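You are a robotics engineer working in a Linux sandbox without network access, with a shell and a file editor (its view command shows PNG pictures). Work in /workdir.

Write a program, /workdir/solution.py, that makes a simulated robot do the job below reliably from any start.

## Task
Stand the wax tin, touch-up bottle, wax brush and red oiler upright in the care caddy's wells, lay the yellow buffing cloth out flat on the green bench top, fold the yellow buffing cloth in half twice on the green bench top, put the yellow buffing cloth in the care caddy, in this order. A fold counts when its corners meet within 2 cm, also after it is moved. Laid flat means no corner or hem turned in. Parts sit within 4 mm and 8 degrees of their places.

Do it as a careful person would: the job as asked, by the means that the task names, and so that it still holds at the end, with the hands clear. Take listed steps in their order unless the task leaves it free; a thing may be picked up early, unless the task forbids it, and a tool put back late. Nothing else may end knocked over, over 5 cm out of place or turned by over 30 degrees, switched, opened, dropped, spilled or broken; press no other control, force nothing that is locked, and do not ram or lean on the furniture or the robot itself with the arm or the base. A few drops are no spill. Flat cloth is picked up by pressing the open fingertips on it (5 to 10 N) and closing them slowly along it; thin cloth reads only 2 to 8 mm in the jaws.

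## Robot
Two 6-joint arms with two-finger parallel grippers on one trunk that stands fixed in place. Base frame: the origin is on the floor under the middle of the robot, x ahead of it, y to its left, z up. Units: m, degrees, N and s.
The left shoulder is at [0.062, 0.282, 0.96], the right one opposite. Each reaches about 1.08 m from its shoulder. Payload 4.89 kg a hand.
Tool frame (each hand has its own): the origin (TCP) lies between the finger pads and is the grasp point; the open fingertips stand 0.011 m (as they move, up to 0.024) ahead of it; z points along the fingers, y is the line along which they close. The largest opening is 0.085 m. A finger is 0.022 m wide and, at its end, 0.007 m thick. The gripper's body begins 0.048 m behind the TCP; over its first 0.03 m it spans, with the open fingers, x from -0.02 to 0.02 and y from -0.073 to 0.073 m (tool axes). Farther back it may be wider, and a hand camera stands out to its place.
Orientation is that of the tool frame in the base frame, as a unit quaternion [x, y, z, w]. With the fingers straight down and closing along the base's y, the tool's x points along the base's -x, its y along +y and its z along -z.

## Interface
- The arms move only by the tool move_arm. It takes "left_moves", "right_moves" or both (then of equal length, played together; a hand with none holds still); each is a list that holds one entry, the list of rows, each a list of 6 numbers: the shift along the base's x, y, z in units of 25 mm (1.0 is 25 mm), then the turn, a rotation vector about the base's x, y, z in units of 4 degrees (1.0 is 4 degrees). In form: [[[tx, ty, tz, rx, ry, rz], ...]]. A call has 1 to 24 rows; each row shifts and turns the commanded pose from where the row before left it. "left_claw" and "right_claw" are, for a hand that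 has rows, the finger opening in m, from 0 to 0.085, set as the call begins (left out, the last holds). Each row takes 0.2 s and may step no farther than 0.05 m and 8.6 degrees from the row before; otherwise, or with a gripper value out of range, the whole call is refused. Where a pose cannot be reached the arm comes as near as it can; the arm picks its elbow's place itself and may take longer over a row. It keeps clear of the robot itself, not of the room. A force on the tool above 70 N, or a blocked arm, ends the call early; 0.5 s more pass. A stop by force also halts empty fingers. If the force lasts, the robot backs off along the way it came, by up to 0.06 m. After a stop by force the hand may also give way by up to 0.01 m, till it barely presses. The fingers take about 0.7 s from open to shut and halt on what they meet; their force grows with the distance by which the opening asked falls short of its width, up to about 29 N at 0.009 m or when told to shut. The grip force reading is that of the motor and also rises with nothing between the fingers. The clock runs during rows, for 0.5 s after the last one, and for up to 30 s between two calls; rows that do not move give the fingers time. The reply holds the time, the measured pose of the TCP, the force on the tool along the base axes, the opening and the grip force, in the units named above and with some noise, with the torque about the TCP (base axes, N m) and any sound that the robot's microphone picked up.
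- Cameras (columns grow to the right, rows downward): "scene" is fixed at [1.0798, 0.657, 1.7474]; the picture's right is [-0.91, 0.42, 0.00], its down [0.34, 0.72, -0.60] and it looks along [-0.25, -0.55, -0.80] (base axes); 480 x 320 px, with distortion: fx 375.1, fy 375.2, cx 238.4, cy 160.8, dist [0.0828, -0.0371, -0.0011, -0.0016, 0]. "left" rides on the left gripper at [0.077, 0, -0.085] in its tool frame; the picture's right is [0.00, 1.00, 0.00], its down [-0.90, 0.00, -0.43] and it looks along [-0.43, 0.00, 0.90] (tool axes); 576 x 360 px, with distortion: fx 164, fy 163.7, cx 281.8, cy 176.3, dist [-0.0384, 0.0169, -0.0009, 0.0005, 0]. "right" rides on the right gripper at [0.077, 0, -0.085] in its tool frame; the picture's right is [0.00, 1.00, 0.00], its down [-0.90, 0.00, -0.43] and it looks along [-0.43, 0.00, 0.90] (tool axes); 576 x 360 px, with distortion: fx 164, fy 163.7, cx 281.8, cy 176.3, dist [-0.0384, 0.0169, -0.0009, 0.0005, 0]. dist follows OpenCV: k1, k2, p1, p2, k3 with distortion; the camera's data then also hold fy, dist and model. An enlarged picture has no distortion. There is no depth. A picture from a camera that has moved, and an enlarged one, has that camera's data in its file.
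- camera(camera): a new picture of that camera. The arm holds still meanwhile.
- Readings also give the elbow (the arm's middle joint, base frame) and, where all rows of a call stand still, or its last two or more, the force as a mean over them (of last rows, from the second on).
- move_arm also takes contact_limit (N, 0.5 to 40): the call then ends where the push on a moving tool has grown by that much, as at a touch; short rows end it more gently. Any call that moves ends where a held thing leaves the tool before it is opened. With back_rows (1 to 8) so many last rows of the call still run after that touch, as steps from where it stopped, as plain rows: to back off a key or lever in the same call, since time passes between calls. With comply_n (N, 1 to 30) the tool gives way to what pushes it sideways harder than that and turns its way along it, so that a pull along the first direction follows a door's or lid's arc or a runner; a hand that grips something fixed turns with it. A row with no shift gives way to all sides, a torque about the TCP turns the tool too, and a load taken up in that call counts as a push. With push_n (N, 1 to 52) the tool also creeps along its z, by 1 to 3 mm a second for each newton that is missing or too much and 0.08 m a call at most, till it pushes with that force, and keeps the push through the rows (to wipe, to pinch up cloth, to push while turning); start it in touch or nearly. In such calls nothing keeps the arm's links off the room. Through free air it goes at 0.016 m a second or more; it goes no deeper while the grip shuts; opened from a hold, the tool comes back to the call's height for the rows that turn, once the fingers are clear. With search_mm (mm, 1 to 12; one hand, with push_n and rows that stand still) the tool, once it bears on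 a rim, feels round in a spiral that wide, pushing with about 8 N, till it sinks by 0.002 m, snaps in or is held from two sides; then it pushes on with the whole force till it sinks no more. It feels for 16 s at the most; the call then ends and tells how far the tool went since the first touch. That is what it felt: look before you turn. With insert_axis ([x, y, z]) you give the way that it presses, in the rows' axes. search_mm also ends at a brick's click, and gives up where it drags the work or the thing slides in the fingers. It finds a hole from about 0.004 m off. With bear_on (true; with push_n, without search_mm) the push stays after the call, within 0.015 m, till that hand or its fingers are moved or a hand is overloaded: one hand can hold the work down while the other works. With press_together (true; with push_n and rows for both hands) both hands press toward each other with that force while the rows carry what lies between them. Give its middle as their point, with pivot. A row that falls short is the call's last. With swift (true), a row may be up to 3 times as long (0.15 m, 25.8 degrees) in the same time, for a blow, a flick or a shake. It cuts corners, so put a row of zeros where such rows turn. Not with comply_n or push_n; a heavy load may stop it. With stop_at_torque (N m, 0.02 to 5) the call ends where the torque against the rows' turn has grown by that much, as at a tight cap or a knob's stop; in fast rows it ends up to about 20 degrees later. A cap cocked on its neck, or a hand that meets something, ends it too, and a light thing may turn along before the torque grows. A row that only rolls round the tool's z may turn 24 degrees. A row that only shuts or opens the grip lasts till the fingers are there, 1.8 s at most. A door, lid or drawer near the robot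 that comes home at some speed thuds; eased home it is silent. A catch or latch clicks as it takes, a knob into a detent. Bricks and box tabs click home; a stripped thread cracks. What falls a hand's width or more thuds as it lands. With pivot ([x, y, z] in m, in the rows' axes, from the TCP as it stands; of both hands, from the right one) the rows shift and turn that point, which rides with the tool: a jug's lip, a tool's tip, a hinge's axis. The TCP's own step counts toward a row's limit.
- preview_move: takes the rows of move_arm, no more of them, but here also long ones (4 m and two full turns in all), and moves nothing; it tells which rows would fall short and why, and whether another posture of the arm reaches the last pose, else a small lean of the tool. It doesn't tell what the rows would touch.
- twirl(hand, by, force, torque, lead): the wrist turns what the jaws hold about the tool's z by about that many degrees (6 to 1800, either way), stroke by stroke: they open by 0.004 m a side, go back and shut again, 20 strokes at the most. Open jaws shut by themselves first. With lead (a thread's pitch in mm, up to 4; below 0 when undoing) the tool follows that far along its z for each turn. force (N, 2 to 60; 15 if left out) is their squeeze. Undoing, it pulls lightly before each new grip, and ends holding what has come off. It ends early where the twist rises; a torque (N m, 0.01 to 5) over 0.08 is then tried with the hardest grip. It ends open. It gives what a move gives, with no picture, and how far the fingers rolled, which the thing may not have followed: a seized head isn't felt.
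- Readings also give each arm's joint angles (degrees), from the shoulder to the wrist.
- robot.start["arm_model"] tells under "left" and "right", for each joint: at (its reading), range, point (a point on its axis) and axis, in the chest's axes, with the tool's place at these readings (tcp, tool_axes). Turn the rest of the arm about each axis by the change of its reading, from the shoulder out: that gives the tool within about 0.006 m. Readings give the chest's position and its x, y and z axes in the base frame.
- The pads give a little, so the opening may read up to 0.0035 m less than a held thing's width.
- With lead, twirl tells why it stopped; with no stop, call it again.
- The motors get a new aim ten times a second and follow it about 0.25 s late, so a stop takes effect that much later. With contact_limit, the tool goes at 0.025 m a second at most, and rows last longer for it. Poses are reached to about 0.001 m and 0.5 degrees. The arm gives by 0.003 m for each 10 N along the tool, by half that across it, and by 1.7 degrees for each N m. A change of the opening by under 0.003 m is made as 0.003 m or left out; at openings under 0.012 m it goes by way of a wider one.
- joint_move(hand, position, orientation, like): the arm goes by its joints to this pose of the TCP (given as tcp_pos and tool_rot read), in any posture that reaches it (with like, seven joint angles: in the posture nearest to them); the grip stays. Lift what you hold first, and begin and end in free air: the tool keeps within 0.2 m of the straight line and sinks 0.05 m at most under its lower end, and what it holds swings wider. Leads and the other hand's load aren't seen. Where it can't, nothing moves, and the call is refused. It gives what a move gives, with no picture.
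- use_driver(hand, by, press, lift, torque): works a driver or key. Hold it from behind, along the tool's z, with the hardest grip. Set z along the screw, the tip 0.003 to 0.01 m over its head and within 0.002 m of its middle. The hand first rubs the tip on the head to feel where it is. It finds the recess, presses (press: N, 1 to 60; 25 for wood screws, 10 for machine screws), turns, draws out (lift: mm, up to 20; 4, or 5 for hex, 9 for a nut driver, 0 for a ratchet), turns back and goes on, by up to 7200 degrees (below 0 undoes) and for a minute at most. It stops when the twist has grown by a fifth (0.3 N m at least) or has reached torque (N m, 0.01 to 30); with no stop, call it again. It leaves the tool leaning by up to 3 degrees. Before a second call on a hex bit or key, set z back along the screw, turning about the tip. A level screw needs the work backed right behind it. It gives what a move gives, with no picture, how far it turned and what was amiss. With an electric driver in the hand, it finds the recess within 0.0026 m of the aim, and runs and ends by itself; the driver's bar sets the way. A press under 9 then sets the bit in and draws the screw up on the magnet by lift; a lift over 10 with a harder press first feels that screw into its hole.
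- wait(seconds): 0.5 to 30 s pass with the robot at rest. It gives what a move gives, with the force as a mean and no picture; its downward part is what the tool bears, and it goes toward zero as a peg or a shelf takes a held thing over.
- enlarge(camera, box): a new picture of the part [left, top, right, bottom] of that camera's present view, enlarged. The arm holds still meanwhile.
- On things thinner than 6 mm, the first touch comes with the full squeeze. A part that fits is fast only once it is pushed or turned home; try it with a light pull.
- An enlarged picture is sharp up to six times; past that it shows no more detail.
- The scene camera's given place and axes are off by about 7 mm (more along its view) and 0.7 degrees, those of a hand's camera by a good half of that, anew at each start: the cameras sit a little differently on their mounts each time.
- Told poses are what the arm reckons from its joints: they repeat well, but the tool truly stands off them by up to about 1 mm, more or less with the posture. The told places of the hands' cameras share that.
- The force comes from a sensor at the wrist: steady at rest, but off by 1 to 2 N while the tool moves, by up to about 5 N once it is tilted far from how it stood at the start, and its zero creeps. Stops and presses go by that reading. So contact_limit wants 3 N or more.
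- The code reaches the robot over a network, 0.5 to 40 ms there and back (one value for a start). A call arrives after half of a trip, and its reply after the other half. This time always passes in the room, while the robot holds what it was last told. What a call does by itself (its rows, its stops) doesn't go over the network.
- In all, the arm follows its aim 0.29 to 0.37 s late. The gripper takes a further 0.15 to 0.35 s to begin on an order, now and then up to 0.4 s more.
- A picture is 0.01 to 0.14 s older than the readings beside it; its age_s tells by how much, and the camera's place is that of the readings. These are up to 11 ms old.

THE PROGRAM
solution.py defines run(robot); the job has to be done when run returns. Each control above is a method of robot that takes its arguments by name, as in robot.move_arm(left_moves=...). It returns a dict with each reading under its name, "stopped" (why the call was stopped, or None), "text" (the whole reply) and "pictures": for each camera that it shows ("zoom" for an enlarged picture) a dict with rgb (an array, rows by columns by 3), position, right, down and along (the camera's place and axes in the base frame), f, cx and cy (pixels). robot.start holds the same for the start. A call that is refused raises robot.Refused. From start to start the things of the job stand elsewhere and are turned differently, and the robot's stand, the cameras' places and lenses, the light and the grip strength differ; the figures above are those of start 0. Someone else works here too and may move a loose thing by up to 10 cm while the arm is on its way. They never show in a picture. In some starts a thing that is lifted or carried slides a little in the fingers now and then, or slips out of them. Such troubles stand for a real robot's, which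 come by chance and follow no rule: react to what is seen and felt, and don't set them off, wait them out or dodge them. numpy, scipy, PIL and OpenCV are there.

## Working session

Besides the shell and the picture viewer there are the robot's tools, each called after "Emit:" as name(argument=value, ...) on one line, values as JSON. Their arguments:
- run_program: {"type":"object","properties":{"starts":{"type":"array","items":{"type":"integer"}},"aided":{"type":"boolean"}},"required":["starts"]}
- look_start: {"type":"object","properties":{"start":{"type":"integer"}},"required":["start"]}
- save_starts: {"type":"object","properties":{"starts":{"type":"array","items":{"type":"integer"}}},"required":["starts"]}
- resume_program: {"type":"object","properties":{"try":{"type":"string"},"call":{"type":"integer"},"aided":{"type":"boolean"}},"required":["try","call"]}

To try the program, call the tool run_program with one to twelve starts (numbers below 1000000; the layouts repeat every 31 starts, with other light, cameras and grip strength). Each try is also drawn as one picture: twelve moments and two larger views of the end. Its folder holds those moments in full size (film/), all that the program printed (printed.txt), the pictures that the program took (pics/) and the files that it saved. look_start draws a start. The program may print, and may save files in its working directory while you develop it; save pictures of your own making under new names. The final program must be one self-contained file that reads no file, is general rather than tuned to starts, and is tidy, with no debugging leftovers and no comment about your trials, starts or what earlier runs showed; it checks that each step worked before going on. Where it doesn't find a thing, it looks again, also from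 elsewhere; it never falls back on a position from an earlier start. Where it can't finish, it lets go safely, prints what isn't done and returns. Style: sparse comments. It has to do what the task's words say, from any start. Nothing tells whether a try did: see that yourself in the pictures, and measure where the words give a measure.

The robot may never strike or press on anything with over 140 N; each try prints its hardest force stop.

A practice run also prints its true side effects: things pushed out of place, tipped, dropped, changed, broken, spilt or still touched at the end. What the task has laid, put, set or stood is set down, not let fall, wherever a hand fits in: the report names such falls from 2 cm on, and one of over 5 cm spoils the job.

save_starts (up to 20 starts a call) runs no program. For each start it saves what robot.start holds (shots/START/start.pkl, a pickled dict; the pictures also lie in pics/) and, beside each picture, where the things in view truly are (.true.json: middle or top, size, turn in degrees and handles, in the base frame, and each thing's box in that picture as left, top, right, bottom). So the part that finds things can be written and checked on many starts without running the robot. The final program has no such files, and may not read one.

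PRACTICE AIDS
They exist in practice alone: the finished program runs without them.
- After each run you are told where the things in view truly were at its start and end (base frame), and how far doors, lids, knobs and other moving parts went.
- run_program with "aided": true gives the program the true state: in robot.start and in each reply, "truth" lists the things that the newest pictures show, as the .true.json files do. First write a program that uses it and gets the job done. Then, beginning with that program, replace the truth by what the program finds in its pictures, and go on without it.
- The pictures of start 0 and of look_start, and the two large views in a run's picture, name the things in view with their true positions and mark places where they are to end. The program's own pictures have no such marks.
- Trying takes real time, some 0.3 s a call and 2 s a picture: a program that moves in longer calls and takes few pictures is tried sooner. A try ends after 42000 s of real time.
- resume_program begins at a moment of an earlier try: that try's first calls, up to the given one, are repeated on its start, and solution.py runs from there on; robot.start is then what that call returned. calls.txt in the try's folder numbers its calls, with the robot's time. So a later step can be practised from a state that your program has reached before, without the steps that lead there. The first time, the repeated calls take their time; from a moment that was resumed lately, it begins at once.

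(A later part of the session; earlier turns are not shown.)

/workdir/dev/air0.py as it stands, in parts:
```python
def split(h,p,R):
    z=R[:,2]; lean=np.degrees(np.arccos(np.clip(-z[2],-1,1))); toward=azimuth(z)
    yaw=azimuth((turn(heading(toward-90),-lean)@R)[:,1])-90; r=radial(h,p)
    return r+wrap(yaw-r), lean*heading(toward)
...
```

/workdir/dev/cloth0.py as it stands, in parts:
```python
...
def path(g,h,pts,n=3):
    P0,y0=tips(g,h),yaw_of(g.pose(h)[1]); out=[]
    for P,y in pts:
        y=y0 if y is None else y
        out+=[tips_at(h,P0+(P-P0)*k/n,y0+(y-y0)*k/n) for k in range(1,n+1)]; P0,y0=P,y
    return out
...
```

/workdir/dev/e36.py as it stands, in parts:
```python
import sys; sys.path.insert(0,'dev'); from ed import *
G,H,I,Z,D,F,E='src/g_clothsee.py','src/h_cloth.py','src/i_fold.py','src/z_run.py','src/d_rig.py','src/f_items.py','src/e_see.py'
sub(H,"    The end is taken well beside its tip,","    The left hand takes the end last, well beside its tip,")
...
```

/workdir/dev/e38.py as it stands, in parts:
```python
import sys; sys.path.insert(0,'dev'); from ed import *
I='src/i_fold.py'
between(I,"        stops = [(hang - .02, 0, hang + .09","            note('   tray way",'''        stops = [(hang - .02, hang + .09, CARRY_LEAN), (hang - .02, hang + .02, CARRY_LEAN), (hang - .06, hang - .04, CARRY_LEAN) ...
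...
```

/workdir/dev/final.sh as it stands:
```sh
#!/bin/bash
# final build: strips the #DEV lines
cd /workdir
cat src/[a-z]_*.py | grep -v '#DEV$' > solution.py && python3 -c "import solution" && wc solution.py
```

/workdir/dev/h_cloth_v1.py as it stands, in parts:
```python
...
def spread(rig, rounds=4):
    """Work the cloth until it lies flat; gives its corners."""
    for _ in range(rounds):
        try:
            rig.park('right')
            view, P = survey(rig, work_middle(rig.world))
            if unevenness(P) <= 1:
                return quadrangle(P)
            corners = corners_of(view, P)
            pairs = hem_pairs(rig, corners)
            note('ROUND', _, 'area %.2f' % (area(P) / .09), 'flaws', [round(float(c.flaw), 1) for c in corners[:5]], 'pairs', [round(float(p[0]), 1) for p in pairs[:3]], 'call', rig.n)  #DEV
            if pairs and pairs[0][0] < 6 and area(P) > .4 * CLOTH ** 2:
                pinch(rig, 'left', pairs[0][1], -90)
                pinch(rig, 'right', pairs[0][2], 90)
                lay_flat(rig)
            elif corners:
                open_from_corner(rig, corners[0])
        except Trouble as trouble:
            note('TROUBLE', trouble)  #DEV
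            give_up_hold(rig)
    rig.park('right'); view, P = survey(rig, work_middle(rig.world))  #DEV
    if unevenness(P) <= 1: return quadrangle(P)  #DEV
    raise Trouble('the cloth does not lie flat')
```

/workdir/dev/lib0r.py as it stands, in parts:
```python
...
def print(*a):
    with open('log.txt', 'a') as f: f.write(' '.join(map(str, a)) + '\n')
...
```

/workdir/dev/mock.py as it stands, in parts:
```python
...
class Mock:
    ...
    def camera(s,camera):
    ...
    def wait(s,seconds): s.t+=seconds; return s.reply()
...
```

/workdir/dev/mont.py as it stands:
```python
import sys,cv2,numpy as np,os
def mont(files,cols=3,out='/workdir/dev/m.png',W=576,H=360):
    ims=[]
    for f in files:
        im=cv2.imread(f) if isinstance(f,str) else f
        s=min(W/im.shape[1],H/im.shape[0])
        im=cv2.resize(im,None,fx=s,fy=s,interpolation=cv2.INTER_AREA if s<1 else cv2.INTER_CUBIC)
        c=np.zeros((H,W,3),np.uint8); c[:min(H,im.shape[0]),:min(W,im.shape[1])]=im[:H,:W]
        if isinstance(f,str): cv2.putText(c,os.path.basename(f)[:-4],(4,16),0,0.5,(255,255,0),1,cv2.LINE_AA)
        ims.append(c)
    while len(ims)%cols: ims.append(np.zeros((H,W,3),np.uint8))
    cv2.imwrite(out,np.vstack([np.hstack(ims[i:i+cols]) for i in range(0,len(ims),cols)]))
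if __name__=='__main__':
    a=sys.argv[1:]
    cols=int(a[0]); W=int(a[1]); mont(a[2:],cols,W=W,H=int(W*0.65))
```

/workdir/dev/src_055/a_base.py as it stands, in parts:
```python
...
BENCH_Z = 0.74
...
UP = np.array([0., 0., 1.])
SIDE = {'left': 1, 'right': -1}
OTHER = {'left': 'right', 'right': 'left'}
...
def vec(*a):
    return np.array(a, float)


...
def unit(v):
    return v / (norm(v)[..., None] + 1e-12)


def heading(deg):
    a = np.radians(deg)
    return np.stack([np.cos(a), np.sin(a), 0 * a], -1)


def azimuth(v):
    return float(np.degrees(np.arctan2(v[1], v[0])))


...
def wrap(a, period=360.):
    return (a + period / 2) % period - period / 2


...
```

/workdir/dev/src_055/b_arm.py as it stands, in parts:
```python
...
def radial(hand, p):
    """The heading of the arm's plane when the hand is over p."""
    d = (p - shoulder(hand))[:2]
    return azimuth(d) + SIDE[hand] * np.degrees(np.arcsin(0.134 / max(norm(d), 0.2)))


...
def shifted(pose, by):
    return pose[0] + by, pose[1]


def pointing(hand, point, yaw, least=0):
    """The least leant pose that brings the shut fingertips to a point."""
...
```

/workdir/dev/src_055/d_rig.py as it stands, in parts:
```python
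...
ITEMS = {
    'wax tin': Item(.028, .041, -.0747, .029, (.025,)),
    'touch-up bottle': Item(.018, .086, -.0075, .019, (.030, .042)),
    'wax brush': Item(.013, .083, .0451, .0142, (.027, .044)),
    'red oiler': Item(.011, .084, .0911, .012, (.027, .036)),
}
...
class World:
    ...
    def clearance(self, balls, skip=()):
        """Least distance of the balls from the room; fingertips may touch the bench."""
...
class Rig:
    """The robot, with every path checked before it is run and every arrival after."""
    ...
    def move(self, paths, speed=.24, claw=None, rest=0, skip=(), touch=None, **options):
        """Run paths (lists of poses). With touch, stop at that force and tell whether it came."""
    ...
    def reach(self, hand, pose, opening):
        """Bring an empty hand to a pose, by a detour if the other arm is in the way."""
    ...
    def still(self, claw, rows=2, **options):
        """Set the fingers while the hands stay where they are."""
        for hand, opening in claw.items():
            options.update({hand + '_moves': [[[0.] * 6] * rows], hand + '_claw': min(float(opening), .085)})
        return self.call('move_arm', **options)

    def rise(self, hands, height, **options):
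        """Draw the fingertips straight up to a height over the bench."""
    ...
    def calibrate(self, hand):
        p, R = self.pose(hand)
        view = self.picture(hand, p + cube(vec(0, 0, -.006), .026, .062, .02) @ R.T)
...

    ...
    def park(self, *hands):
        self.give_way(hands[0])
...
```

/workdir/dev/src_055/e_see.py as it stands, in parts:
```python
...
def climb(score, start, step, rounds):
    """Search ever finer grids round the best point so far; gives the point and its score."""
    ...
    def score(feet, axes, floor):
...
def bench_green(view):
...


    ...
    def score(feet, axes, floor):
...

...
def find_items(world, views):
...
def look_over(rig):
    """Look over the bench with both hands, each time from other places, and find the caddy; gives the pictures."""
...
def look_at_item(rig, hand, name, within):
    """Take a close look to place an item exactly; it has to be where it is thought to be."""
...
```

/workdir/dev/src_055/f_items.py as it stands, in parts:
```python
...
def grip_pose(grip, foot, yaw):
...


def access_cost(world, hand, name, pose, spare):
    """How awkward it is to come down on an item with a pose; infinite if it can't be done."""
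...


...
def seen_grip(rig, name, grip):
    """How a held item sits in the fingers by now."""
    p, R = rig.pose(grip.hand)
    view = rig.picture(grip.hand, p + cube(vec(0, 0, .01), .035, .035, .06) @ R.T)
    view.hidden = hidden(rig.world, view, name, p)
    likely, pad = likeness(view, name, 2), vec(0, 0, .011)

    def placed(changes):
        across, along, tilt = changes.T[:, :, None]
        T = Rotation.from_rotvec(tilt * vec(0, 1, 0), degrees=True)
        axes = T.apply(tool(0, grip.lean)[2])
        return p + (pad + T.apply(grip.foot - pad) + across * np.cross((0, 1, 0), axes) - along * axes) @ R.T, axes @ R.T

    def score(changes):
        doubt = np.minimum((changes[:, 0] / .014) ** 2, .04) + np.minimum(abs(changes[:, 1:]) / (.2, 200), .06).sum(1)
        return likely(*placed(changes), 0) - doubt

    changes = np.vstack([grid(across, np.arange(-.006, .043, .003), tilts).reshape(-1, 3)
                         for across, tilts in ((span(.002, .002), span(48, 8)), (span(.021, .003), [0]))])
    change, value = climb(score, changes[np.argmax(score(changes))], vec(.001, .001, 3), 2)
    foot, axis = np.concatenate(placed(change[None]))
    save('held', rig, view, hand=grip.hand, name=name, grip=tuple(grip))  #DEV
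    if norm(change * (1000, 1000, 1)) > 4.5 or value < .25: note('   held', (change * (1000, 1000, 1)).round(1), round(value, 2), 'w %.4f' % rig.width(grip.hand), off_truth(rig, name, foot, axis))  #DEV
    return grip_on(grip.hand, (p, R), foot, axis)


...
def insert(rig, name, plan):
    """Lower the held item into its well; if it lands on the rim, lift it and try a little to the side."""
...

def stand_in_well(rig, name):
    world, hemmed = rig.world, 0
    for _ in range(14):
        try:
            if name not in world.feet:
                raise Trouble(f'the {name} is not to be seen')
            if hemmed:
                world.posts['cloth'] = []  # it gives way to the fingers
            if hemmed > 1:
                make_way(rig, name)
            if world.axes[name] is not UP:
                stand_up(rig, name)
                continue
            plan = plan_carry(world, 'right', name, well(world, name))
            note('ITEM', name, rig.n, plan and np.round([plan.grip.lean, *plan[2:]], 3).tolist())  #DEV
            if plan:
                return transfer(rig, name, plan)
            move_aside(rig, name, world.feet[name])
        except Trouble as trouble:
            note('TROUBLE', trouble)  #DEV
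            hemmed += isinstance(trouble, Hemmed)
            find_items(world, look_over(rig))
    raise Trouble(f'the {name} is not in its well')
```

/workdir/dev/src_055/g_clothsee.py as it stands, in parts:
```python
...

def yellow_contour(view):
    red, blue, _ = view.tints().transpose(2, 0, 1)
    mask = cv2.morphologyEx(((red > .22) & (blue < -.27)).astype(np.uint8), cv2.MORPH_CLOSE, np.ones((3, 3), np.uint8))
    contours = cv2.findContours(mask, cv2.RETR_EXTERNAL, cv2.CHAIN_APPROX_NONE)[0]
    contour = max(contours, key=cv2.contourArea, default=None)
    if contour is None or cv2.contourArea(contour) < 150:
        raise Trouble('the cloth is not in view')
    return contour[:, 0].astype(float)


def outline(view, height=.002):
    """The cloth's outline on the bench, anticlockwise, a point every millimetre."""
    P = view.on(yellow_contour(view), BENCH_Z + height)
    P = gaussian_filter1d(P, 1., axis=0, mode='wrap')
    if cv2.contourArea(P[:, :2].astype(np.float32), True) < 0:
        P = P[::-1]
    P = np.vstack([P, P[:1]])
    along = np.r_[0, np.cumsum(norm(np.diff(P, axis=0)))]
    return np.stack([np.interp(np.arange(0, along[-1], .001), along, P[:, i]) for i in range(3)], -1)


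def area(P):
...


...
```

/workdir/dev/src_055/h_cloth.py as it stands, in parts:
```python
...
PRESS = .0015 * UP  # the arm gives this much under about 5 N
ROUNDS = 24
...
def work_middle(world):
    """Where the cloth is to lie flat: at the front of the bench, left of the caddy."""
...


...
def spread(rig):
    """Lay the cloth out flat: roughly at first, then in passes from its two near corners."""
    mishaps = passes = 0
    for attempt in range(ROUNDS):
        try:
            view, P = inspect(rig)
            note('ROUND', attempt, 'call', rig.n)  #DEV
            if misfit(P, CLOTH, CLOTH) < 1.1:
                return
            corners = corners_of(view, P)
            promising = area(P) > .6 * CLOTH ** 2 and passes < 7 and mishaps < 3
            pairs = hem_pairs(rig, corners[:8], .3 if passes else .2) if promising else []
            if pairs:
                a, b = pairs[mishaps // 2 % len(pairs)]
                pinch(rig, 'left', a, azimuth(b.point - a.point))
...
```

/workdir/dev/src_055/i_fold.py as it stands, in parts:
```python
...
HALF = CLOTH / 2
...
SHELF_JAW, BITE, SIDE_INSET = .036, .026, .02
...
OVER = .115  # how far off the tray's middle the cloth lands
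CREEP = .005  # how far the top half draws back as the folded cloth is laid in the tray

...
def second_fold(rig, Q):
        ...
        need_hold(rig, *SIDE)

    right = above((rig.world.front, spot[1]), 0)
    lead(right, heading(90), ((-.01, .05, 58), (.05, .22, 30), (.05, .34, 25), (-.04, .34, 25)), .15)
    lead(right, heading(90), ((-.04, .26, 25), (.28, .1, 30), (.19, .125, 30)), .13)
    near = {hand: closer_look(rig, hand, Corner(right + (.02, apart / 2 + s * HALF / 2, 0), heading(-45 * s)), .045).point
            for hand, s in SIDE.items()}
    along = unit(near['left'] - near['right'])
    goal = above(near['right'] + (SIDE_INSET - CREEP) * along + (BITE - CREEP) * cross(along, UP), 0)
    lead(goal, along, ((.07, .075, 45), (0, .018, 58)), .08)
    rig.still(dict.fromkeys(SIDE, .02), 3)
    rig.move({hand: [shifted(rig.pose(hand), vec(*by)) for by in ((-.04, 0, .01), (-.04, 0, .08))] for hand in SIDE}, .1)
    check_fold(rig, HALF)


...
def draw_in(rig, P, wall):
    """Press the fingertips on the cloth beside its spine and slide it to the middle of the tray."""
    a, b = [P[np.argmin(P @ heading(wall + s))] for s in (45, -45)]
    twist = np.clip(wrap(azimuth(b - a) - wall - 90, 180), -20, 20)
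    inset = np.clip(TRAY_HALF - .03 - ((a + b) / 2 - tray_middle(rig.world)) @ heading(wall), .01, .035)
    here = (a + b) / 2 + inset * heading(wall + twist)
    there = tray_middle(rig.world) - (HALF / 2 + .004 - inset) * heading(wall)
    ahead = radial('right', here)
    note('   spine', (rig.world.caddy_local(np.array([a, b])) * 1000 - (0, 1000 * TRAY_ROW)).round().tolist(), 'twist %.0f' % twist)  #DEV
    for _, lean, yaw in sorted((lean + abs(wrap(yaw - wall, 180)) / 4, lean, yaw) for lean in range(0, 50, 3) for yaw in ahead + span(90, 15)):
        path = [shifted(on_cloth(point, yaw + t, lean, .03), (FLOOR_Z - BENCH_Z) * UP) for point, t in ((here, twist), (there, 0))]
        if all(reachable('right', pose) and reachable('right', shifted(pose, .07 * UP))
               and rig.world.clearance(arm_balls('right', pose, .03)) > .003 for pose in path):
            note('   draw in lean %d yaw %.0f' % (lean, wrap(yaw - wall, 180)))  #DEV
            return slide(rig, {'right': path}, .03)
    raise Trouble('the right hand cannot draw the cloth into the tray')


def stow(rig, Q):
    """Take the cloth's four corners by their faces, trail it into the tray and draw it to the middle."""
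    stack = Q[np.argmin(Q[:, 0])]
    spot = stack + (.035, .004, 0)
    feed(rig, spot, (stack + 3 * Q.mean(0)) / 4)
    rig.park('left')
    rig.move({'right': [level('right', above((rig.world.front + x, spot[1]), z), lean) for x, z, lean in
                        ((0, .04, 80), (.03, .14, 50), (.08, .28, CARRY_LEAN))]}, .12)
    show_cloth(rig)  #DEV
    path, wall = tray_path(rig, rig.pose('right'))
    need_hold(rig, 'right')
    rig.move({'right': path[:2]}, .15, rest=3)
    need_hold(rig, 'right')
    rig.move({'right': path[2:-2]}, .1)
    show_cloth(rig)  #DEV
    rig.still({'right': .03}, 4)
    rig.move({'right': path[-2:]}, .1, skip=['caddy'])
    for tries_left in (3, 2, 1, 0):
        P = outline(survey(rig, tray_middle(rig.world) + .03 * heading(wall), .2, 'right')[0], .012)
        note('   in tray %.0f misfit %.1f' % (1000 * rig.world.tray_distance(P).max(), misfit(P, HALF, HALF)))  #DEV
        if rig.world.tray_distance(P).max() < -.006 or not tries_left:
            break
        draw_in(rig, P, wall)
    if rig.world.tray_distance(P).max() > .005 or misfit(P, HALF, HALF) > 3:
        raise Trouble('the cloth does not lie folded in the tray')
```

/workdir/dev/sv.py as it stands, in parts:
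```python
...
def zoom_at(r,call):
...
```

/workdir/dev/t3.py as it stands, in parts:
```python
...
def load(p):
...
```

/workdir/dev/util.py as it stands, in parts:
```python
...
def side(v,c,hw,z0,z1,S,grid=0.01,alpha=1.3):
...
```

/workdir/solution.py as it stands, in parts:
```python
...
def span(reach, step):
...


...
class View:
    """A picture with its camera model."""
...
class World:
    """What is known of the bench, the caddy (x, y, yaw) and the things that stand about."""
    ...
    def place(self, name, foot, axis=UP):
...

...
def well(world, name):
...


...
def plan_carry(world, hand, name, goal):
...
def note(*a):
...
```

```bash
cd /workdir; sed -n '/^def ground/,$p' src/e_see.py
```

```text
def ground(world, name, points):
    """The height at which an item would stand at each point."""
    sunk = (world.tray_distance(points) < 0) | (norm((points - well(world, name))[..., :2]) < .005)
    return np.where(world.caddy_distance(points) > 0, BENCH_Z, np.where(sunk, FLOOR_Z, RIM_Z))


def agreement(views, name, fine):
    """The same as likeness for several pictures, of which the nearer count more."""
    scores = [likeness(view, name, fine) for view in views]

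    def score(feet, axes, floor):
        middles = feet + .03 * axes
        weights = np.array([view.shows(middles) / norm(middles - view.pos) ** 2 for view in views])
        return (weights * [score(feet, axes, floor) for score in scores]).sum(0) / (weights.sum(0) + 1e-9)

    return score


def search_standing(world, views, name, feet, fine):
    """The best of some places for a standing item, refined: its score, foot and axis."""
    likely = agreement(views, name, fine)

    def score(feet):
        feet[:, 2] = ground(world, name, feet)
        home = norm(feet - well(world, name)) < .005
        odds = np.where(home | (world.caddy_distance(feet) > ITEMS[name].radius / 2), 1, .7)
        return odds * likely(feet, UP, np.where(home, RIM_Z, BENCH_Z))

    foot, value = climb(score, feet[np.argmax(score(feet))], vec(.002, .002, 0), 4)
    foot[2] = ground(world, name, foot)
    return value, foot, UP


def search_lying(world, views, name, guesses, fine):
    """The same for an item that lies, or leans in its well; a guess is the x and y of its middle, its heading and its pitch."""
    radius, half = ITEMS[name].radius, ITEMS[name].height / 2
    likely = agreement(views, name, fine)

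    def placed(guesses):
        pitch, middles = np.radians(np.minimum(guesses[:, 3:], 75)), guesses[:, :3] * (1, 1, 0)
        axes = np.cos(pitch) * heading(guesses[:, 2]) + np.sin(pitch) * UP
        middles[:, 2] = ground(world, name, middles - np.sign(pitch) * half * axes) + radius + half * abs(axes[:, 2])
        feet = middles - half * axes
        leaning = (guesses[:, 3] > 25) & (norm((feet - well(world, name))[:, :2]) < .012)
        feet[leaning, 2] = RIM_Z - .005
        return feet, axes, leaning

    def score(guesses):
        feet, axes, leaning = placed(guesses)
        return likely(feet, axes, leaning * RIM_Z) * np.where(leaning, .9, 1 - abs(guesses[:, 3]) / 200)

    guess, value = climb(score, guesses[np.argmax(score(guesses))], vec(.003, .003, 6, 6), 3)
    return (value, *np.concatenate(placed(guess[None])[:2]))


def find_items(world, views):
    world.feet, world.axes, world.posts = {}, {}, {}
    for name in world.seated:
        world.place(name, well(world, name))

    def places(name, step, height):
        points = world.raster(step, [BENCH_Z]).reshape(-1, 3)
        points = points[(np.fmax.reduce(seen_as(views, 'green', points + height * UP)) < .4) & (points[:, 1] > world.right + .025)]
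        return points[distance_to_posts(world, points, name) > ITEMS[name].radius - .004]

    for name in ('red oiler', 'touch-up bottle', 'wax tin', 'wax brush'):
        if name in world.seated:
            continue
        found = search_standing(world, views, name, np.vstack([places(name, .005, .03), well(world, name)]), 1)
        note('   item', name, found[1].round(4), round(found[0], 2), off_truth(None, name, *found[1:]))  #DEV
        if found[0] < .45:
            guesses = [(x, y, course, 0) for x, y, _ in places(name, .01, ITEMS[name].radius) for course in range(0, 360, 20)]
            guesses += [(*(well(world, name) + ITEMS[name].height / 2 * np.cos(np.radians(pitch)) * heading(course))[:2], course, pitch)
                        for course in range(0, 360, 15) for pitch in range(35, 80, 10)]
            lying = search_lying(world, views, name, np.array(guesses), 1)
            note('   lying', name, lying[1].round(4), lying[2].round(2), round(lying[0], 2), off_truth(None, name, *lying[1:]))  #DEV
            found = max(found, lying, key=lambda place: place[0])
        if found[0] > .2:
            world.place(name, *found[1:])
    points = world.raster(.015, BENCH_Z + np.arange(.005, .07, .01))
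    tops = np.where(np.fmin.reduce(seen_as(views, 'yellow', points)) > .3, points[..., 2], 0).max(-1)
    heap = (tops > 0) & (distance_to_posts(world, points[:, :, 0], None) > .006)
    world.posts['cloth'] = [(x, y, .01, top) for (x, y, _), top in zip(points[heap, 0], tops[heap])]


def look_over(rig):
    """Look over the bench with both hands, each time from other places, and find the caddy; gives the pictures."""
    world = rig.world
    rig.rise(SIDE, .14)
    for _ in range(3):
        world.surveys += 1
        middle = vec(.78, 0, 1.06) + .03 * heading(137 * world.surveys)
        views = []
        for offsets in ({'right': -.26, 'left': .26}, {'left': .46, 'right': 0}):
            for hand, y in offsets.items():
                rig.reach(hand, (middle + (0, y, 0), tool(0, 8)), .085)
            for hand, y in offsets.items():
                views.append(rig.picture(hand, cube(above(middle + (.1, y, 0), .02), .31, .32, 0)))
                rig.green[hand] = views[-1].green = bench_green(views[-1])
                save('survey', rig, views[-1], hand=hand)  #DEV
        if find_bench(world, views) and find_caddy(world, views):
            return views
    raise Trouble('the bench and the caddy are not to be seen')


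def look_at_item(rig, hand, name, within):
    """Take a close look to place an item exactly; it has to be where it is thought to be."""
    world, foot, axis = rig.world, rig.world.feet[name], rig.world.axes[name]
    middle = foot + axis * ITEMS[name].height / 2
    view = rig.picture(hand, cube(middle, *np.maximum(abs(middle - foot), ITEMS[name].radius) + (.02, .02, 0)))
    view.hidden = hidden(world, view, name, middle)
    around = grid(span(.016, .004), span(.016, .004), [0]).reshape(-1, 3)
    if axis is UP:
        score, found, axis = search_standing(world, [view], name, foot + around, 3)
    else:
        guesses = [(x, y, azimuth(axis), 90 - angle(axis, UP)) for x, y, _ in middle + around]
        score, found, axis = search_lying(world, [view], name, np.array(guesses), 2)
    save('item', rig, view, hand=hand, name=name, guess=foot)  #DEV
    note('   look', name, ((found - foot) * 1000).round(1), round(score, 2), off_truth(rig, name, found, axis))  #DEV
    if score < .3 or norm(found - foot) > within:
        raise Trouble(f'the {name} is not where it was')
    world.place(name, found, axis)


def look_at_caddy(rig, hand, name):
    """Take a close look to place the caddy exactly, above all the well for an item."""
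    world = rig.world
    view = rig.picture(hand, caddy_points(world.caddy[None], cube(vec(0, 0), .125, .165), RIM_Z)[0])
    caddy, score = fit_caddy(view, world.caddy, well(world, name) + (RIM_Z - FLOOR_Z) * UP)
    save('caddy', rig, view, hand=hand, guess=world.caddy)  #DEV
    note('   caddy', ((caddy - world.caddy) * (1000, 1000, 1)).round(1), round(score, 2))  #DEV
    if score < .13:
        raise Trouble('the caddy is not where it was')
    world.place_caddy(world.caddy + (caddy - world.caddy) * np.interp(score, (.13, .25), (0, 1)))
```

```bash
cd /workdir; cat > /tmp/e7.py <<'E'
import sys; sys.path.insert(0,'dev'); from ed import *
F='src/f_items.py'; I='src/i_fold.py'
sub(F,"def stand_in_well(",'''def roll_clear(rig, name):
    """Roll a lying item under the fingertips toward its freer side."""
    world, item = rig.world, ITEMS[name]
    hand = 'left' if world.feet[name][1] > 0 else 'right'

    def top():
        return world.feet[name] + item.grips[0] * world.axes[name] + item.radius * UP

    way = max(heading(azimuth(world.axes[name]) + vec(90, -90)),
              key=lambda way: world.clearance(np.r_[top() + (item.radius + .02) * way, 0][None], [name])
              + .001 * way @ unit(work_middle(world) - top()))
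    yaw = radial(hand, top()) + wrap(azimuth(way) - radial(hand, top()), 180)
    rig.park(OTHER[hand])
    for strokes_left in (2, 1, 0):
        rig.reach(hand, pointing(hand, top() + .08 * UP, yaw), .06)
        look_at_item(rig, hand, name, .025)
        if strokes_left:
            pose = pointing(hand, top() - .002 * way, yaw)
            rig.still({hand: 0})
            rig.move({hand: [shifted(pose, .012 * UP)]}, .1, skip=[name])
            rig.move({hand: [shifted(pose, -.005 * UP)]}, .008, skip=[name], touch=3)
            rig.move({hand: [shifted(rig.pose(hand), .022 * way - PRESS / 2)]}, .01, rest=3, skip=[name])
            rig.rise([hand], top()[2] - BENCH_Z + .02, speed=.03, skip=[name])


def stand_in_well(''')
sub(F,"""            if world.axes[name] is not UP:
                stand_up""","""            if world.axes[name] is not UP:
                if hemmed > 1:
                    roll_clear(rig, name)
                stand_up""")
sub(I,"CREEP = .005  # how far the top half draws back as the folded cloth is laid in the tray","CREEP = .003, .0055  # how far the top half draws back, across and lengthwise, as the cloth goes into the tray")
sub(I,"(SIDE_INSET - CREEP) * along + (BITE - CREEP) *","(SIDE_INSET - CREEP[0]) * along + (BITE - CREEP[1]) *")
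E
python3 /tmp/e7.py; cat > dev/x25.py <<'E'

def run(robot):
    rig=Rig(robot); rig.lens={h:robot.camera(camera=h)['pictures'][h] for h in ('scene','left','right')}; rig.now=robot.wait(seconds=.5)
    rig.rise(SIDE,.14); rig.still(dict.fromkeys(SIDE,.085),4)
    for h in SIDE: rig.calibrate(h)
    rig.world.seated=set(list(ITEMS)[:3]); find_items(rig.world,look_over(rig)); stand_in_well(rig,'red oiler')
E
bash dev/build.sh dev/x25.py
```

```text
(no output)
```

Emit:
resume_program(try="055_start200", call=116, aided=true)

```text
start 200: the program ran to its end; ended at 278 s after 99 calls; force stops 0; side effects: none; picture: runs/056_start200/film.png
truly, at the start (base frame, m): care caddy middle [0.832, -0.354, 0.753], turned -119.0 degrees; small wax tin middle [0.792, -0.115, 0.76], turned -56.0 degrees; touch-up bottle middle [0.699, -0.078, 0.783], turned -128.0 degrees; wax brush middle [0.782, 0.05, 0.782], turned 86.0 degrees; red oiler middle [0.786, 0.26, 0.782], turned 74.0 degrees; yellow buffing cloth middle [0.918, 0.18, 0.764], its own corners [[0.876, 0.187, 0.741], [0.917, 0.08, 0.741], [0.866, 0.148, 0.766], [0.898, 0.266, 0.744]], 15% lying open; green bench top top [0.92, -0.125, 0.74], turned -90.0 degrees; care caddy top [0.799, -0.336, 0.746], turned -119.0 degrees; model drawer middle [0.704, 0.545, 0.765], turned -93.0 degrees; bed slat middle [0.89, 0.488, 0.753], turned -90.0 degrees
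truly, at the end (base frame, m): care caddy middle [0.832, -0.354, 0.753], turned -119.0 degrees; small wax tin middle [0.963, -0.343, 0.766], turned -67.0 degrees; touch-up bottle middle [0.932, -0.402, 0.789], turned -113.0 degrees; wax brush middle [0.906, -0.448, 0.788], turned 101.0 degrees; red oiler middle [0.882, -0.488, 0.788], turned 56.0 degrees; yellow buffing cloth middle [0.918, 0.18, 0.764], its own corners [[0.876, 0.187, 0.741], [0.917, 0.08, 0.741], [0.866, 0.148, 0.766], [0.898, 0.266, 0.744]], 15% lying open; green bench top top [0.92, -0.125, 0.74], turned -90.0 degrees; care caddy top [0.799, -0.336, 0.746], turned -119.0 degrees; model drawer middle [0.704, 0.545, 0.765], turned -93.0 degrees; model drawer middle [0.704, 0.675, 0.765], turned -88.0 degrees
```

```bash
cd /workdir; cut -c1-170 runs/056_start200/log.txt | head -50
```

```text
mount left [-3.1  1.1 -2.7  0.   0.  -1.1]
mount right [-0.4 -2.7 -3.9  0.   0.  -2.5]
   caddy [  0.8297  -0.3532 241.    ] 0.55
   item red oiler [ 0.8508 -0.1925  0.74  ] 0.26 true [12, -12, -31] tilt 90/0
   lying red oiler [ 0.8235 -0.1831  0.751 ] [ 0.89 -0.46  0.  ] 0.61 true [2, -2, 0] tilt 90/90
TROUBLE neither hand can stand the red oiler up
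   caddy [  0.8295  -0.3544 240.92  ] 0.54
   item red oiler [ 0.8555 -0.1955  0.74  ] 0.27 true [7, -9, -31] tilt 90/0
   lying red oiler [ 0.8242 -0.1849  0.751 ] [ 0.89 -0.46  0.  ] 0.6 true [1, 0, 0] tilt 90/90
TROUBLE neither hand can stand the red oiler up
   caddy [  0.8295  -0.3536 240.92  ] 0.54
   item red oiler [ 0.8523 -0.1917  0.74  ] 0.26 true [11, -12, -31] tilt 90/0
   lying red oiler [ 0.8242 -0.1836  0.751 ] [ 0.89 -0.46  0.  ] 0.62 true [1, -1, 0] tilt 90/90
   look red oiler [ 2.2 -0.8  0. ] 0.73 true [-1, 0, 0] tilt 90/90
   look red oiler [3.2 7.3 0. ] 0.75 true [-1, -1, 0] tilt 90/90
   look red oiler [2.5 4.8 0. ] 0.75 true [-1, 1, 0] tilt 90/90
RIGHTING red oiler right (-1, 20) [ 0.64 -0.16  0.74] -70 132
   look red oiler [2.5 0.8 0. ] 0.7 true [-3, 0, 0] tilt 90/90
ITEM red oiler 64 [-8.0, 0.027, 21.918, 46.0]
   look red oiler [-0.3  1.5  0. ] 0.69 true [-1, -1, 0] tilt 0/0
   look red oiler [0.2 0.5 0. ] 0.75 true [-1, -1, 0] tilt 0/0
   caddy [ 1.8 -0.2 -0. ] 0.21
   down red oiler (0, 0) 1.9
   caddy [ 1.3 -0.7 -0.3] 0.28
   look red oiler [-1.  1.  0.] 0.73 true [0, -1, 0] tilt 0/0
real 226
```

```bash
cd /workdir; python3 dev/sv.py 055_217:stow:0:2 055_221:stow:0:2 055_208:stow:0:2,3 055_215:stow:0:2 055_209:stow:0:2; grep -h spine runs/055_*/log.txt | sed 's/\.0//g' | tr -s ' ' | tr '\n' ';'; bash dev/final.sh; python3 - <<'E'
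import ast,re,collections
s=open('/workdir/solution.py').read(); t=ast.parse(s)
words=collections.Counter(re.findall(r'\w+',s))
for n in ast.walk(t):
    if isinstance(n,(ast.FunctionDef,ast.ClassDef)) and words[n.name]<2: print('unused',n.name)
    if isinstance(n,ast.Name) and isinstance(n.ctx,ast.Store) and words[n.id]<2: print('unused var',n.id)
    if isinstance(n,ast.alias) and words[n.asname or n.name]<2: print('unused import',n.name)
    if isinstance(n,ast.FunctionDef):
        names={m.id for m in ast.walk(n) if isinstance(m,ast.Name) and isinstance(m.ctx,ast.Load)}
        for a in n.args.args:
            if a.arg not in names and a.arg!='self': print('unused arg',n.name,a.arg)
        for m in ast.walk(n):
            if isinstance(m,ast.Name) and isinstance(m.ctx,ast.Store) and m.id not in names and m.id!='_': print('unused local',n.name,m.id)
print([ (i+1,len(l)) for i,l in enumerate(s.split('\n')) if len(l)>135]); print(re.findall(r'\b(note|keep|save|trace|show_\w+|truth)\b',s))
for c in re.findall(r"^    '(\w+)': \(\(",s,re.M): print(c,s.count("'%s'"%c),end=' ')
E
```

```text
 spine [[-28, 108], [-63, -51]] twist -12; spine [[59, -92], [43, 72]] twist 5; spine [[53, -78], [53, 84]] twist -0; spine [[-31, 102], [-83, -61]] twist -18; spine [[97, 72], [72, -90]] twist -9; spine [[67, -68], [43, 104]] twist 8; spine [[-79, -70], [87, -57]] twist 4; spine [[80, -62], [33, 104]] twist 16; spine [[70, -66], [35, 103]] twist 11; spine [[-51, 86], [-51, -77]] twist 0; 1996 12175 92449 solution.py
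unused local seen_grip value
unused local spread attempt
[(798, 136), (897, 136), (1893, 143)]
['trace']
green 4 wood 2 yellow 2 red 3 white 7 navy 4 lid 2 brown 5 gold 2 tan 4 
```

View /workdir/dev/m.png

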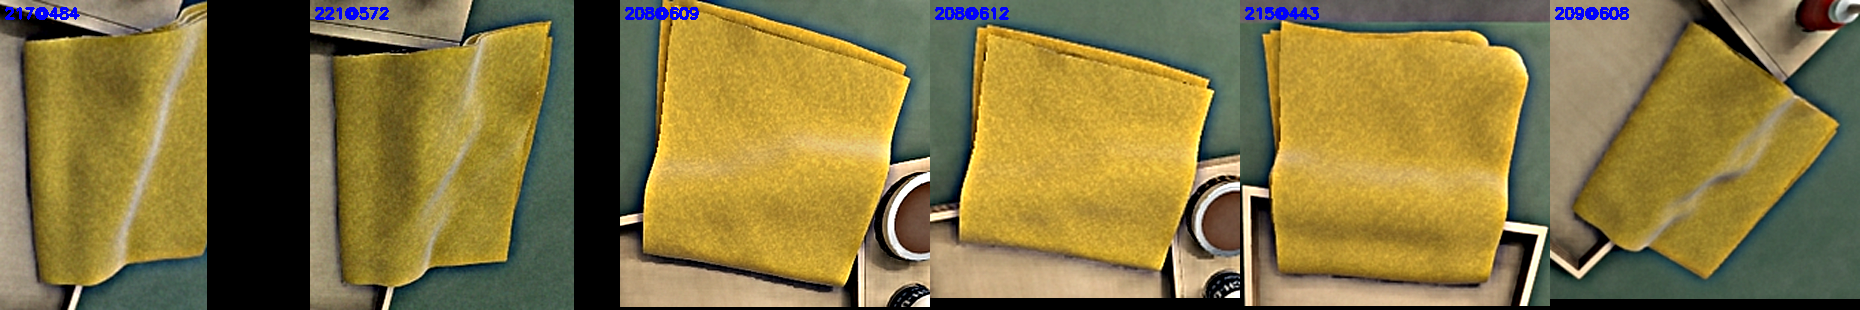

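```bash
cd /workdir; sed -n '798p;897p' solution.py; cat > /tmp/e8.py <<'E'
import sys; sys.path.insert(0,'dev'); from ed import *
F='src/f_items.py'; I='src/i_fold.py'; G='src/g_clothsee.py'; H='src/h_cloth.py'
sub(G,"def yellow_contour(view):\n",'def yellow_contour(view, bridge=3):\n    """The largest yellow patch, with gaps of so many pixels closed."""\n')
sub(G,"""    mask = cv2.morphologyEx(((red > .22) & (blue < -.27)).astype(np.uint8), cv2.MORPH_CLOSE, np.ones((3, 3), np.uint8))
""","""    mask = ((red > .22) & (blue < -.27)).astype(np.uint8)
    mask = cv2.morphologyEx(mask, cv2.MORPH_CLOSE, np.ones((bridge, bridge), np.uint8))
""")
sub(G,"def outline(view, height=.002):","def outline(view, height=.002, bridge=3):")
sub(G,"yellow_contour(view), BENCH_Z","yellow_contour(view, bridge), BENCH_Z")
sub(I,"'right')[0], .012)","'right')[0], .012, 9)")
sub(F,"change, value = climb(score, changes[np.argmax(score(changes))], vec(.001, .001, 3), 2)","change, _ = climb(score, changes[np.argmax(score(changes))], vec(.001, .001, 3), 2)\n    value = _  #DEV")
sub(H,"for attempt in range(ROUNDS)","for _ in range(ROUNDS)")
sub(H,"note('ROUND', attempt,","note('ROUND', _,")
sub(I,"""    for _, lean, yaw in sorted((lean + abs(wrap(yaw - wall, 180)) / 4, lean, yaw) for lean in range(0, 50, 3) for yaw in ahead + span(90, 15)):
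""","""    for _, lean, yaw in sorted(options):
""")
sub(I,"    ahead = radial('right', here)\n","""    options = [(lean + abs(wrap(yaw - wall, 180)) / 4, lean, yaw)
               for lean in range(0, 50, 3) for yaw in radial('right', here) + span(90, 15)]
""")
E
python3 /tmp/e8.py; bash dev/build.sh src/z_run.py; cd dev; cat > t49.py <<'E'
from steps import *
from sv import zoom_at
for r in sorted(glob.glob('/workdir/runs/055_*')):
    c=[int(l.split()[2]) for l in open(r+'/log.txt') if l.startswith('STEP stow')]
    if not c: continue
    o=[]
    for n,f in zoom_at(r.split('/')[-1],c[-1])[2:]:
        d=json.load(open(f[:-4]+'.json')); d['rgb']=cv2.imread(f)[...,::-1]; v=View(d); v.green=bench_green(v)
        o.append([round(area(outline(v,.012,b))/HALF**2,2) for b in (3,9)])
    print(r[-3:],o,v.size)
E
python3 t49.py; sed -n '1,/^def ground/p' ../src/e_see.py
```

```text
            guesses += [(*(well(world, name) + ITEMS[name].height / 2 * np.cos(np.radians(pitch)) * heading(course))[:2], course, pitch)
    options = [(access_cost(world, grip.hand, name, grip_pose(grip, foot, middle + offset), spare) + abs(offset) / 600, middle + offset)
195 [[0.81, 0.82], [0.88, 0.88]] [576 358]
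197 [[0.92, 0.92], [1.01, 1.01]] [576 358]
202 [[0.9, 0.9], [0.96, 0.96]] [576 358]
208 [[0.87, 0.88], [0.89, 0.89], [0.95, 0.95], [0.94, 0.95]] [576 358]
209 [[0.87, 0.88], [0.99, 0.99]] [576 358]
215 [[0.88, 0.88], [0.97, 0.97]] [576 358]
217 [[0.81, 0.85], [0.98, 0.98]] [576 358]
221 [[0.84, 0.84], [0.95, 0.95]] [576 358]
225 [[0.93, 0.93], [1.03, 1.03]] [576 358]


# ---------------------------------------------------------------- finding things

# outlines from foot to top: height and radius in mm, and the colour from there on
SHAPES = {
    'wax tin': ((6, 28, 'brown'), (29, 28, None), (41, 28, 'white'), (41, 23, 'lid'), (41, 0, None)),
    'touch-up bottle': ((1, 18, 'white'), (21, 18, 'navy'), (56, 18, 'white'), (65, 14.5, None), (68, 11.3, 'navy'),
                        (86, 11.3, 'navy'), (86, 0, None)),
    'wax brush': ((1, 13, 'brown'), (22, 13, 'brown'), (34, 10.5, 'brown'), (45, 12, 'gold'), (58, 11.7, 'tan'),
                  (76, 13.5, 'tan'), (83, 9, 'tan'), (83, 0, None)),
    'red oiler': ((1, 11, 'red'), (46, 11, 'red'), (53, 7, 'white'), (61, 7, 'white'), (63, 2.5, 'white'), (84, 1.5, None)),
}


def climb(score, start, step, rounds):
    """Search ever finer grids round the best point so far; gives the point and its score."""
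    offsets = grid(*[span(2, 1) if s else [0] for s in step]).reshape(-1, len(step)) * step
    for k in range(rounds):
        values = score(start + offsets / 2 ** k)
        start = start + offsets[np.argmax(values)] / 2 ** k
    return start, values.max()


def hidden(world, view, name, middle):
    """The pixels in which other items stand before an item with a given middle."""
    mask = np.zeros(view.size[::-1], np.uint8)
    for other, foot in world.feet.items():
        if other != name and world.axes[other] is UP and norm((foot - view.pos)[:2]) < norm((middle - view.pos)[:2]):
            rings = [foot + (z * UP + (r + 1) * heading(np.arange(0, 360, 30))) / 1000 for z, r, _ in SHAPES[other]]
            for pair in zip(rings, rings[1:]):
                uv = view.px(np.vstack(pair))
                if uv.min() > -1e4:
                    cv2.fillConvexPoly(mask, cv2.convexHull(uv.astype(np.int32)), 1)
    return mask > 0


def likeness(view, name, fine):
    """A function that tells how much the picture looks like an item with given feet and axes."""
    images = {colour: np.where(view.hidden, np.float32(.4), view.match(colour)) for _, _, colour in SHAPES[name] if colour}
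    around = np.radians(np.arange(0, 360, 45 / fine))[:, None]
    along = (np.arange(2 * fine) + .5)[:, None, None] / (2 * fine)

    def score(feet, axes, floor):
        feet, axes = feet[:, None, None], np.broadcast_to(axes, feet.shape)[:, None, None]
        side = unit(np.cross(axes, view.pos - feet))
        out = np.cos(around) * np.cross(side, axes) + np.sin(around) * side
        total = weights = 1e-9
        for (z0, r0, colour), (z1, r1, _) in zip(SHAPES[name], SHAPES[name][1:]):
            if colour:
                radius, centre = (r0 + along * (r1 - r0)) / 1000, feet + (z0 + along * (z1 - z0)) * axes / 1000
                P = centre + radius * out
                facing = ((out * (z1 - z0) + axes * (r0 - r1)) * unit(view.pos - P)).sum(-1)
                seen = np.maximum(facing, 0) * radius[..., 0] * view.shows(P) * (P[..., 2] > np.reshape(floor, (-1, 1, 1)))
                share = (seen * sample(images[colour], view.px(P))).sum((1, 2)) / (seen.sum((1, 2)) + 1e-9)
                beside = sample(images[colour], view.px(centre + (radius + .0015) * side * vec([1], [-1]))).mean((1, 2))
                weight = seen.mean((1, 2)) ** .7
                total += weight * np.log(share * (1 - .7 * beside * (z1 - z0 > 8)) + .1)
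                weights += weight
        return np.where(weights > 1e-6, np.exp(total / weights) - .1, 0)

    return score


def bench_green(view):
    points = grid(np.arange(.66, 1.2, .01), np.arange(-.45, .35, .01), [BENCH_Z]).reshape(-1, 3)
    tints = sample(view.tints() + view.green, view.px(points[view.shows(points)]))
    return np.median(tints[norm((tints - np.median(tints, 0))[:, :2]) < .1], 0)


def seen_as(views, colour, points):
    """How well each picture shows a colour at the points; nan where it doesn't show them."""
    return np.array([np.where(view.shows(points), sample(view.match(colour), view.px(points)), np.nan) for view in views])


def find_bench(world, views):
    x, y = np.arange(.45, .95, .001), np.arange(-.3, .7, .001)
    green = np.nan_to_num(np.fmax.reduce(seen_as(views, 'green', grid(x, y, [BENCH_Z])[:, :, 0])))
    world.front = x[np.argmax(gaussian_filter1d(green[:, y < .3].mean(1), 3, order=1))]
    world.left = y[np.argmin(gaussian_filter1d(green[x > world.front].mean(0), 3, order=1))]
    world.back, world.right = world.front + BENCH_SIZE[0], world.left - BENCH_SIZE[1]
    return np.median(green[x > world.front][:, y < world.left]) > .5


def caddy_edges():
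    """Points on the caddy's outline, then on the rims of its hollows, and the way off the wood at each."""
    points, outward = [], []
    for middle, half, sign in ((vec(0, 0), CADDY_HALF, 1), (vec(0, TRAY_ROW), vec(TRAY_HALF, TRAY_HALF), -1)):
        for normal in heading(vec(0, 90, 180, 270))[:, :2]:
            points.append(middle + half * (normal + span(.96, .08)[:, None] * normal[::-1]))
            outward.append(np.tile(sign * normal, (len(points[-1]), 1)))
    for item in ITEMS.values():
        outward.append(-heading(np.arange(0, 360, 20))[:, :2])
        points.append((item.well, WELL_ROW) - item.bore * outward[-1])
    return np.vstack(points), np.vstack(outward)


def caddy_points(caddies, local, z):
    """Base-frame places of points in the caddy's axes, for each of several poses."""
    x, y, yaw = caddies.T[:, :, None]
    return np.stack([x, y, 0 * x], -1) + local[:, :1] * heading(yaw) + local[:, 1:] * heading(yaw + 90) + np.c_[z] * UP


def fit_caddy(view, caddy, focus=None):
    """Lay the caddy's edges on those of the picture, above all the ones near a focus."""
    local, outward = caddy_edges()
    outer = (np.abs(local) - CADDY_HALF).max(1) > -.001
    outward = caddy_points(caddy[None] * (0, 0, 1), outward, 0)[0]
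    facing = (outward * (view.pos - caddy_points(caddy[None], local, 0)[0])).sum(1) > 0
    z = np.where(outer & facing, BENCH_Z, RIM_Z) - .002  # edges show a little low
    points = caddy_points(caddy[None], local, z)[0]
    normals = image_normals(view, points, np.cross(outward, UP))
    weights = view.shows(points) * (1. if focus is None else .1 + np.exp(-norm(points - focus) / .06))
    channels = np.where(outer[:, None], (2.5, 0, 0), (0, 0, 1.5))
    pixels = view.focal[0] / norm(points - view.pos)[:, None]
    for blur, step in ((.003, .005), (.001, .0012), (.0003, .0004)):
        image = view.tints(max(.6 * blur * np.median(pixels), .6))
        across = normals * np.maximum(blur * pixels, 1.2)

        def contrast(caddies):
            uv = view.px(caddy_points(caddies, local, z))
            steps = ((sample(image, uv - across, np.nan) - sample(image, uv + across, np.nan)) * channels).sum(-1)
            return np.nan_to_num(steps / (abs(steps) + .5)) @ weights / (weights.sum() + 1e-9)

        caddy, score = climb(contrast, caddy, vec(step, step, 400 * step), 2)
    return caddy, score


def find_caddy(world, views):
    x, y = np.arange(world.front, world.back, .005), np.arange(world.right, world.left - .02, .005)
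    points = grid(x, y, [RIM_Z - .008])[:, :, 0]
    wood = np.nan_to_num(seen_as(views, 'wood', points) - seen_as(views, 'green', points))
    wood = np.average(wood, 0, [norm(points - view.pos) ** -6 for view in views]).astype(np.float32)
    offsets, best = grid(*[span(.22, .005)] * 2), (-np.inf,)
    for yaw in range(0, 180, 3):
        beyond = (np.abs(offsets @ np.c_[heading(yaw), heading(yaw + 90)][:2]) - CADDY_HALF).max(-1)
        stencil = ((beyond < 0) - 1. * ((beyond > 0) & (beyond < .03))).astype(np.float32)
        fit = cv2.filter2D(wood, -1, stencil, borderType=cv2.BORDER_CONSTANT)
        i, j = np.unravel_index(np.argmax(fit), fit.shape)
        best = max(best, (fit[i, j], x[i], y[j], yaw))
    rough = vec(*best[1:])
    view = min(views, key=lambda view: norm(view.pos[:2] - rough[:2]))
    caddy, score = max((fit_caddy(view, rough + (0, 0, half)) for half in (0, 180)), key=lambda fit: fit[1])
    note('   caddy', caddy.round(4), round(score, 2))  #DEV
    if score > .3:
        world.place_caddy(caddy)
    return score > .3


def ground(world, name, points):
```

```bash
cd /workdir; cat > /tmp/e9.py <<'E'
import sys; sys.path.insert(0,'dev'); from ed import *
sub('src/e_see.py',"""            guesses += [(*(well(world, name) + ITEMS[name].height / 2 * np.cos(np.radians(pitch)) * heading(course))[:2], course, pitch)
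""","""            half = ITEMS[name].height / 2
            guesses += [(*(well(world, name) + half * np.cos(np.radians(pitch)) * heading(course))[:2], course, pitch)
""")
sub('src/f_items.py',"""    options = [(access_cost(world, grip.hand, name, grip_pose(grip, foot, middle + offset), spare) + abs(offset) / 600, middle + offset)
               for offset in range(-160, 161, 10)]
""","""    options = [(access_cost(world, grip.hand, name, grip_pose(grip, foot, yaw), spare) + abs(yaw - middle) / 600, yaw)
               for yaw in middle + span(160, 10)]
""")
E
python3 /tmp/e9.py; bash dev/build.sh src/z_run.py; bash dev/sm3.sh mk4.py 3; bash dev/sm3.sh mk2.py 3 | cut -c1-300; cp -r src dev/src_057; bash dev/final.sh; cp solution.py dev/final_057.py; grep -n '#' solution.py | grep -v -- '-----' | cut -c1-170
```

```text
3 sim 383.8999999999904     fold {'left': ([0.8, 0.34], 90, 0), 'right': ([0.79, 0.05], 90, 0)}    tray way -45 (170) lean 42 STOWED 276 
3 Stopped because the bench and the caddy are not to be seen. Not done: standing the wax tin in its well; standing the touch-up bottle in its well; standing the wax brush in its well; standing the red oiler in its well; folding the cloth and putting it in the caddy. sim 23.199999999999964  
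 2000 12195 92594 solution.py
583:# outlines from foot to top: height and radius in mm, and the colour from there on
688:    z = np.where(outer & facing, BENCH_Z, RIM_Z) - .002  # edges show a little low
859:Grip = namedtuple('Grip', 'hand lean foot')  # the lean that holds an item upright, and its foot in tool axes
861:# where to feel for a well: at its middle, then on two rings, first along the camera's line of sight
1193:                world.posts['cloth'] = []  # it gives way to the fingers
1314:PRESS = .0015 * UP  # the arm gives this much under about 5 N
1698:            # Laying away turns the cloth over, which brings up what is tucked under.
1714:PADS = vec(0, .028, .12)  # where a hand camera shows the fingertips, in its own axes
1715:OVER = .115  # how far off the tray's middle the cloth lands
1716:CREEP = .003, .0055  # how far the top half draws back, across and lengthwise, as the cloth goes into the tray
1931:# each step with the rectangle that the cloth has to show before it
```

```bash
cd /workdir; python3 -c "
from solution import *
W=World(); W.front,W.back,W.right,W.left=.595,1.245,-.645,.395; W.caddy=vec(.832,-.354,-119); W.place('red oiler',vec(.64,-.16,.74)); print(plan_carry(W,'right','red oiler',well(W,'red oiler')))"
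```

```text
Plan(cost=np.float64(0.6836112053385753), grip=Grip(hand='right', lean=np.float64(7.999999999991999), foot=array([ 5.62455853e-03, -3.44404880e-19,  5.18010918e-02])), height=0.027, yaw_from=np.float64(-18.02493433274917), yaw_to=np.float64(-23.976311761983084))
```

```bash
cd /workdir; wc -l solution.py; diff solution.py dev/final_057.py && echo same; ls
```

```text
2000 solution.py
same
dev
pics
runs
shots
solution.py
src
start0
```

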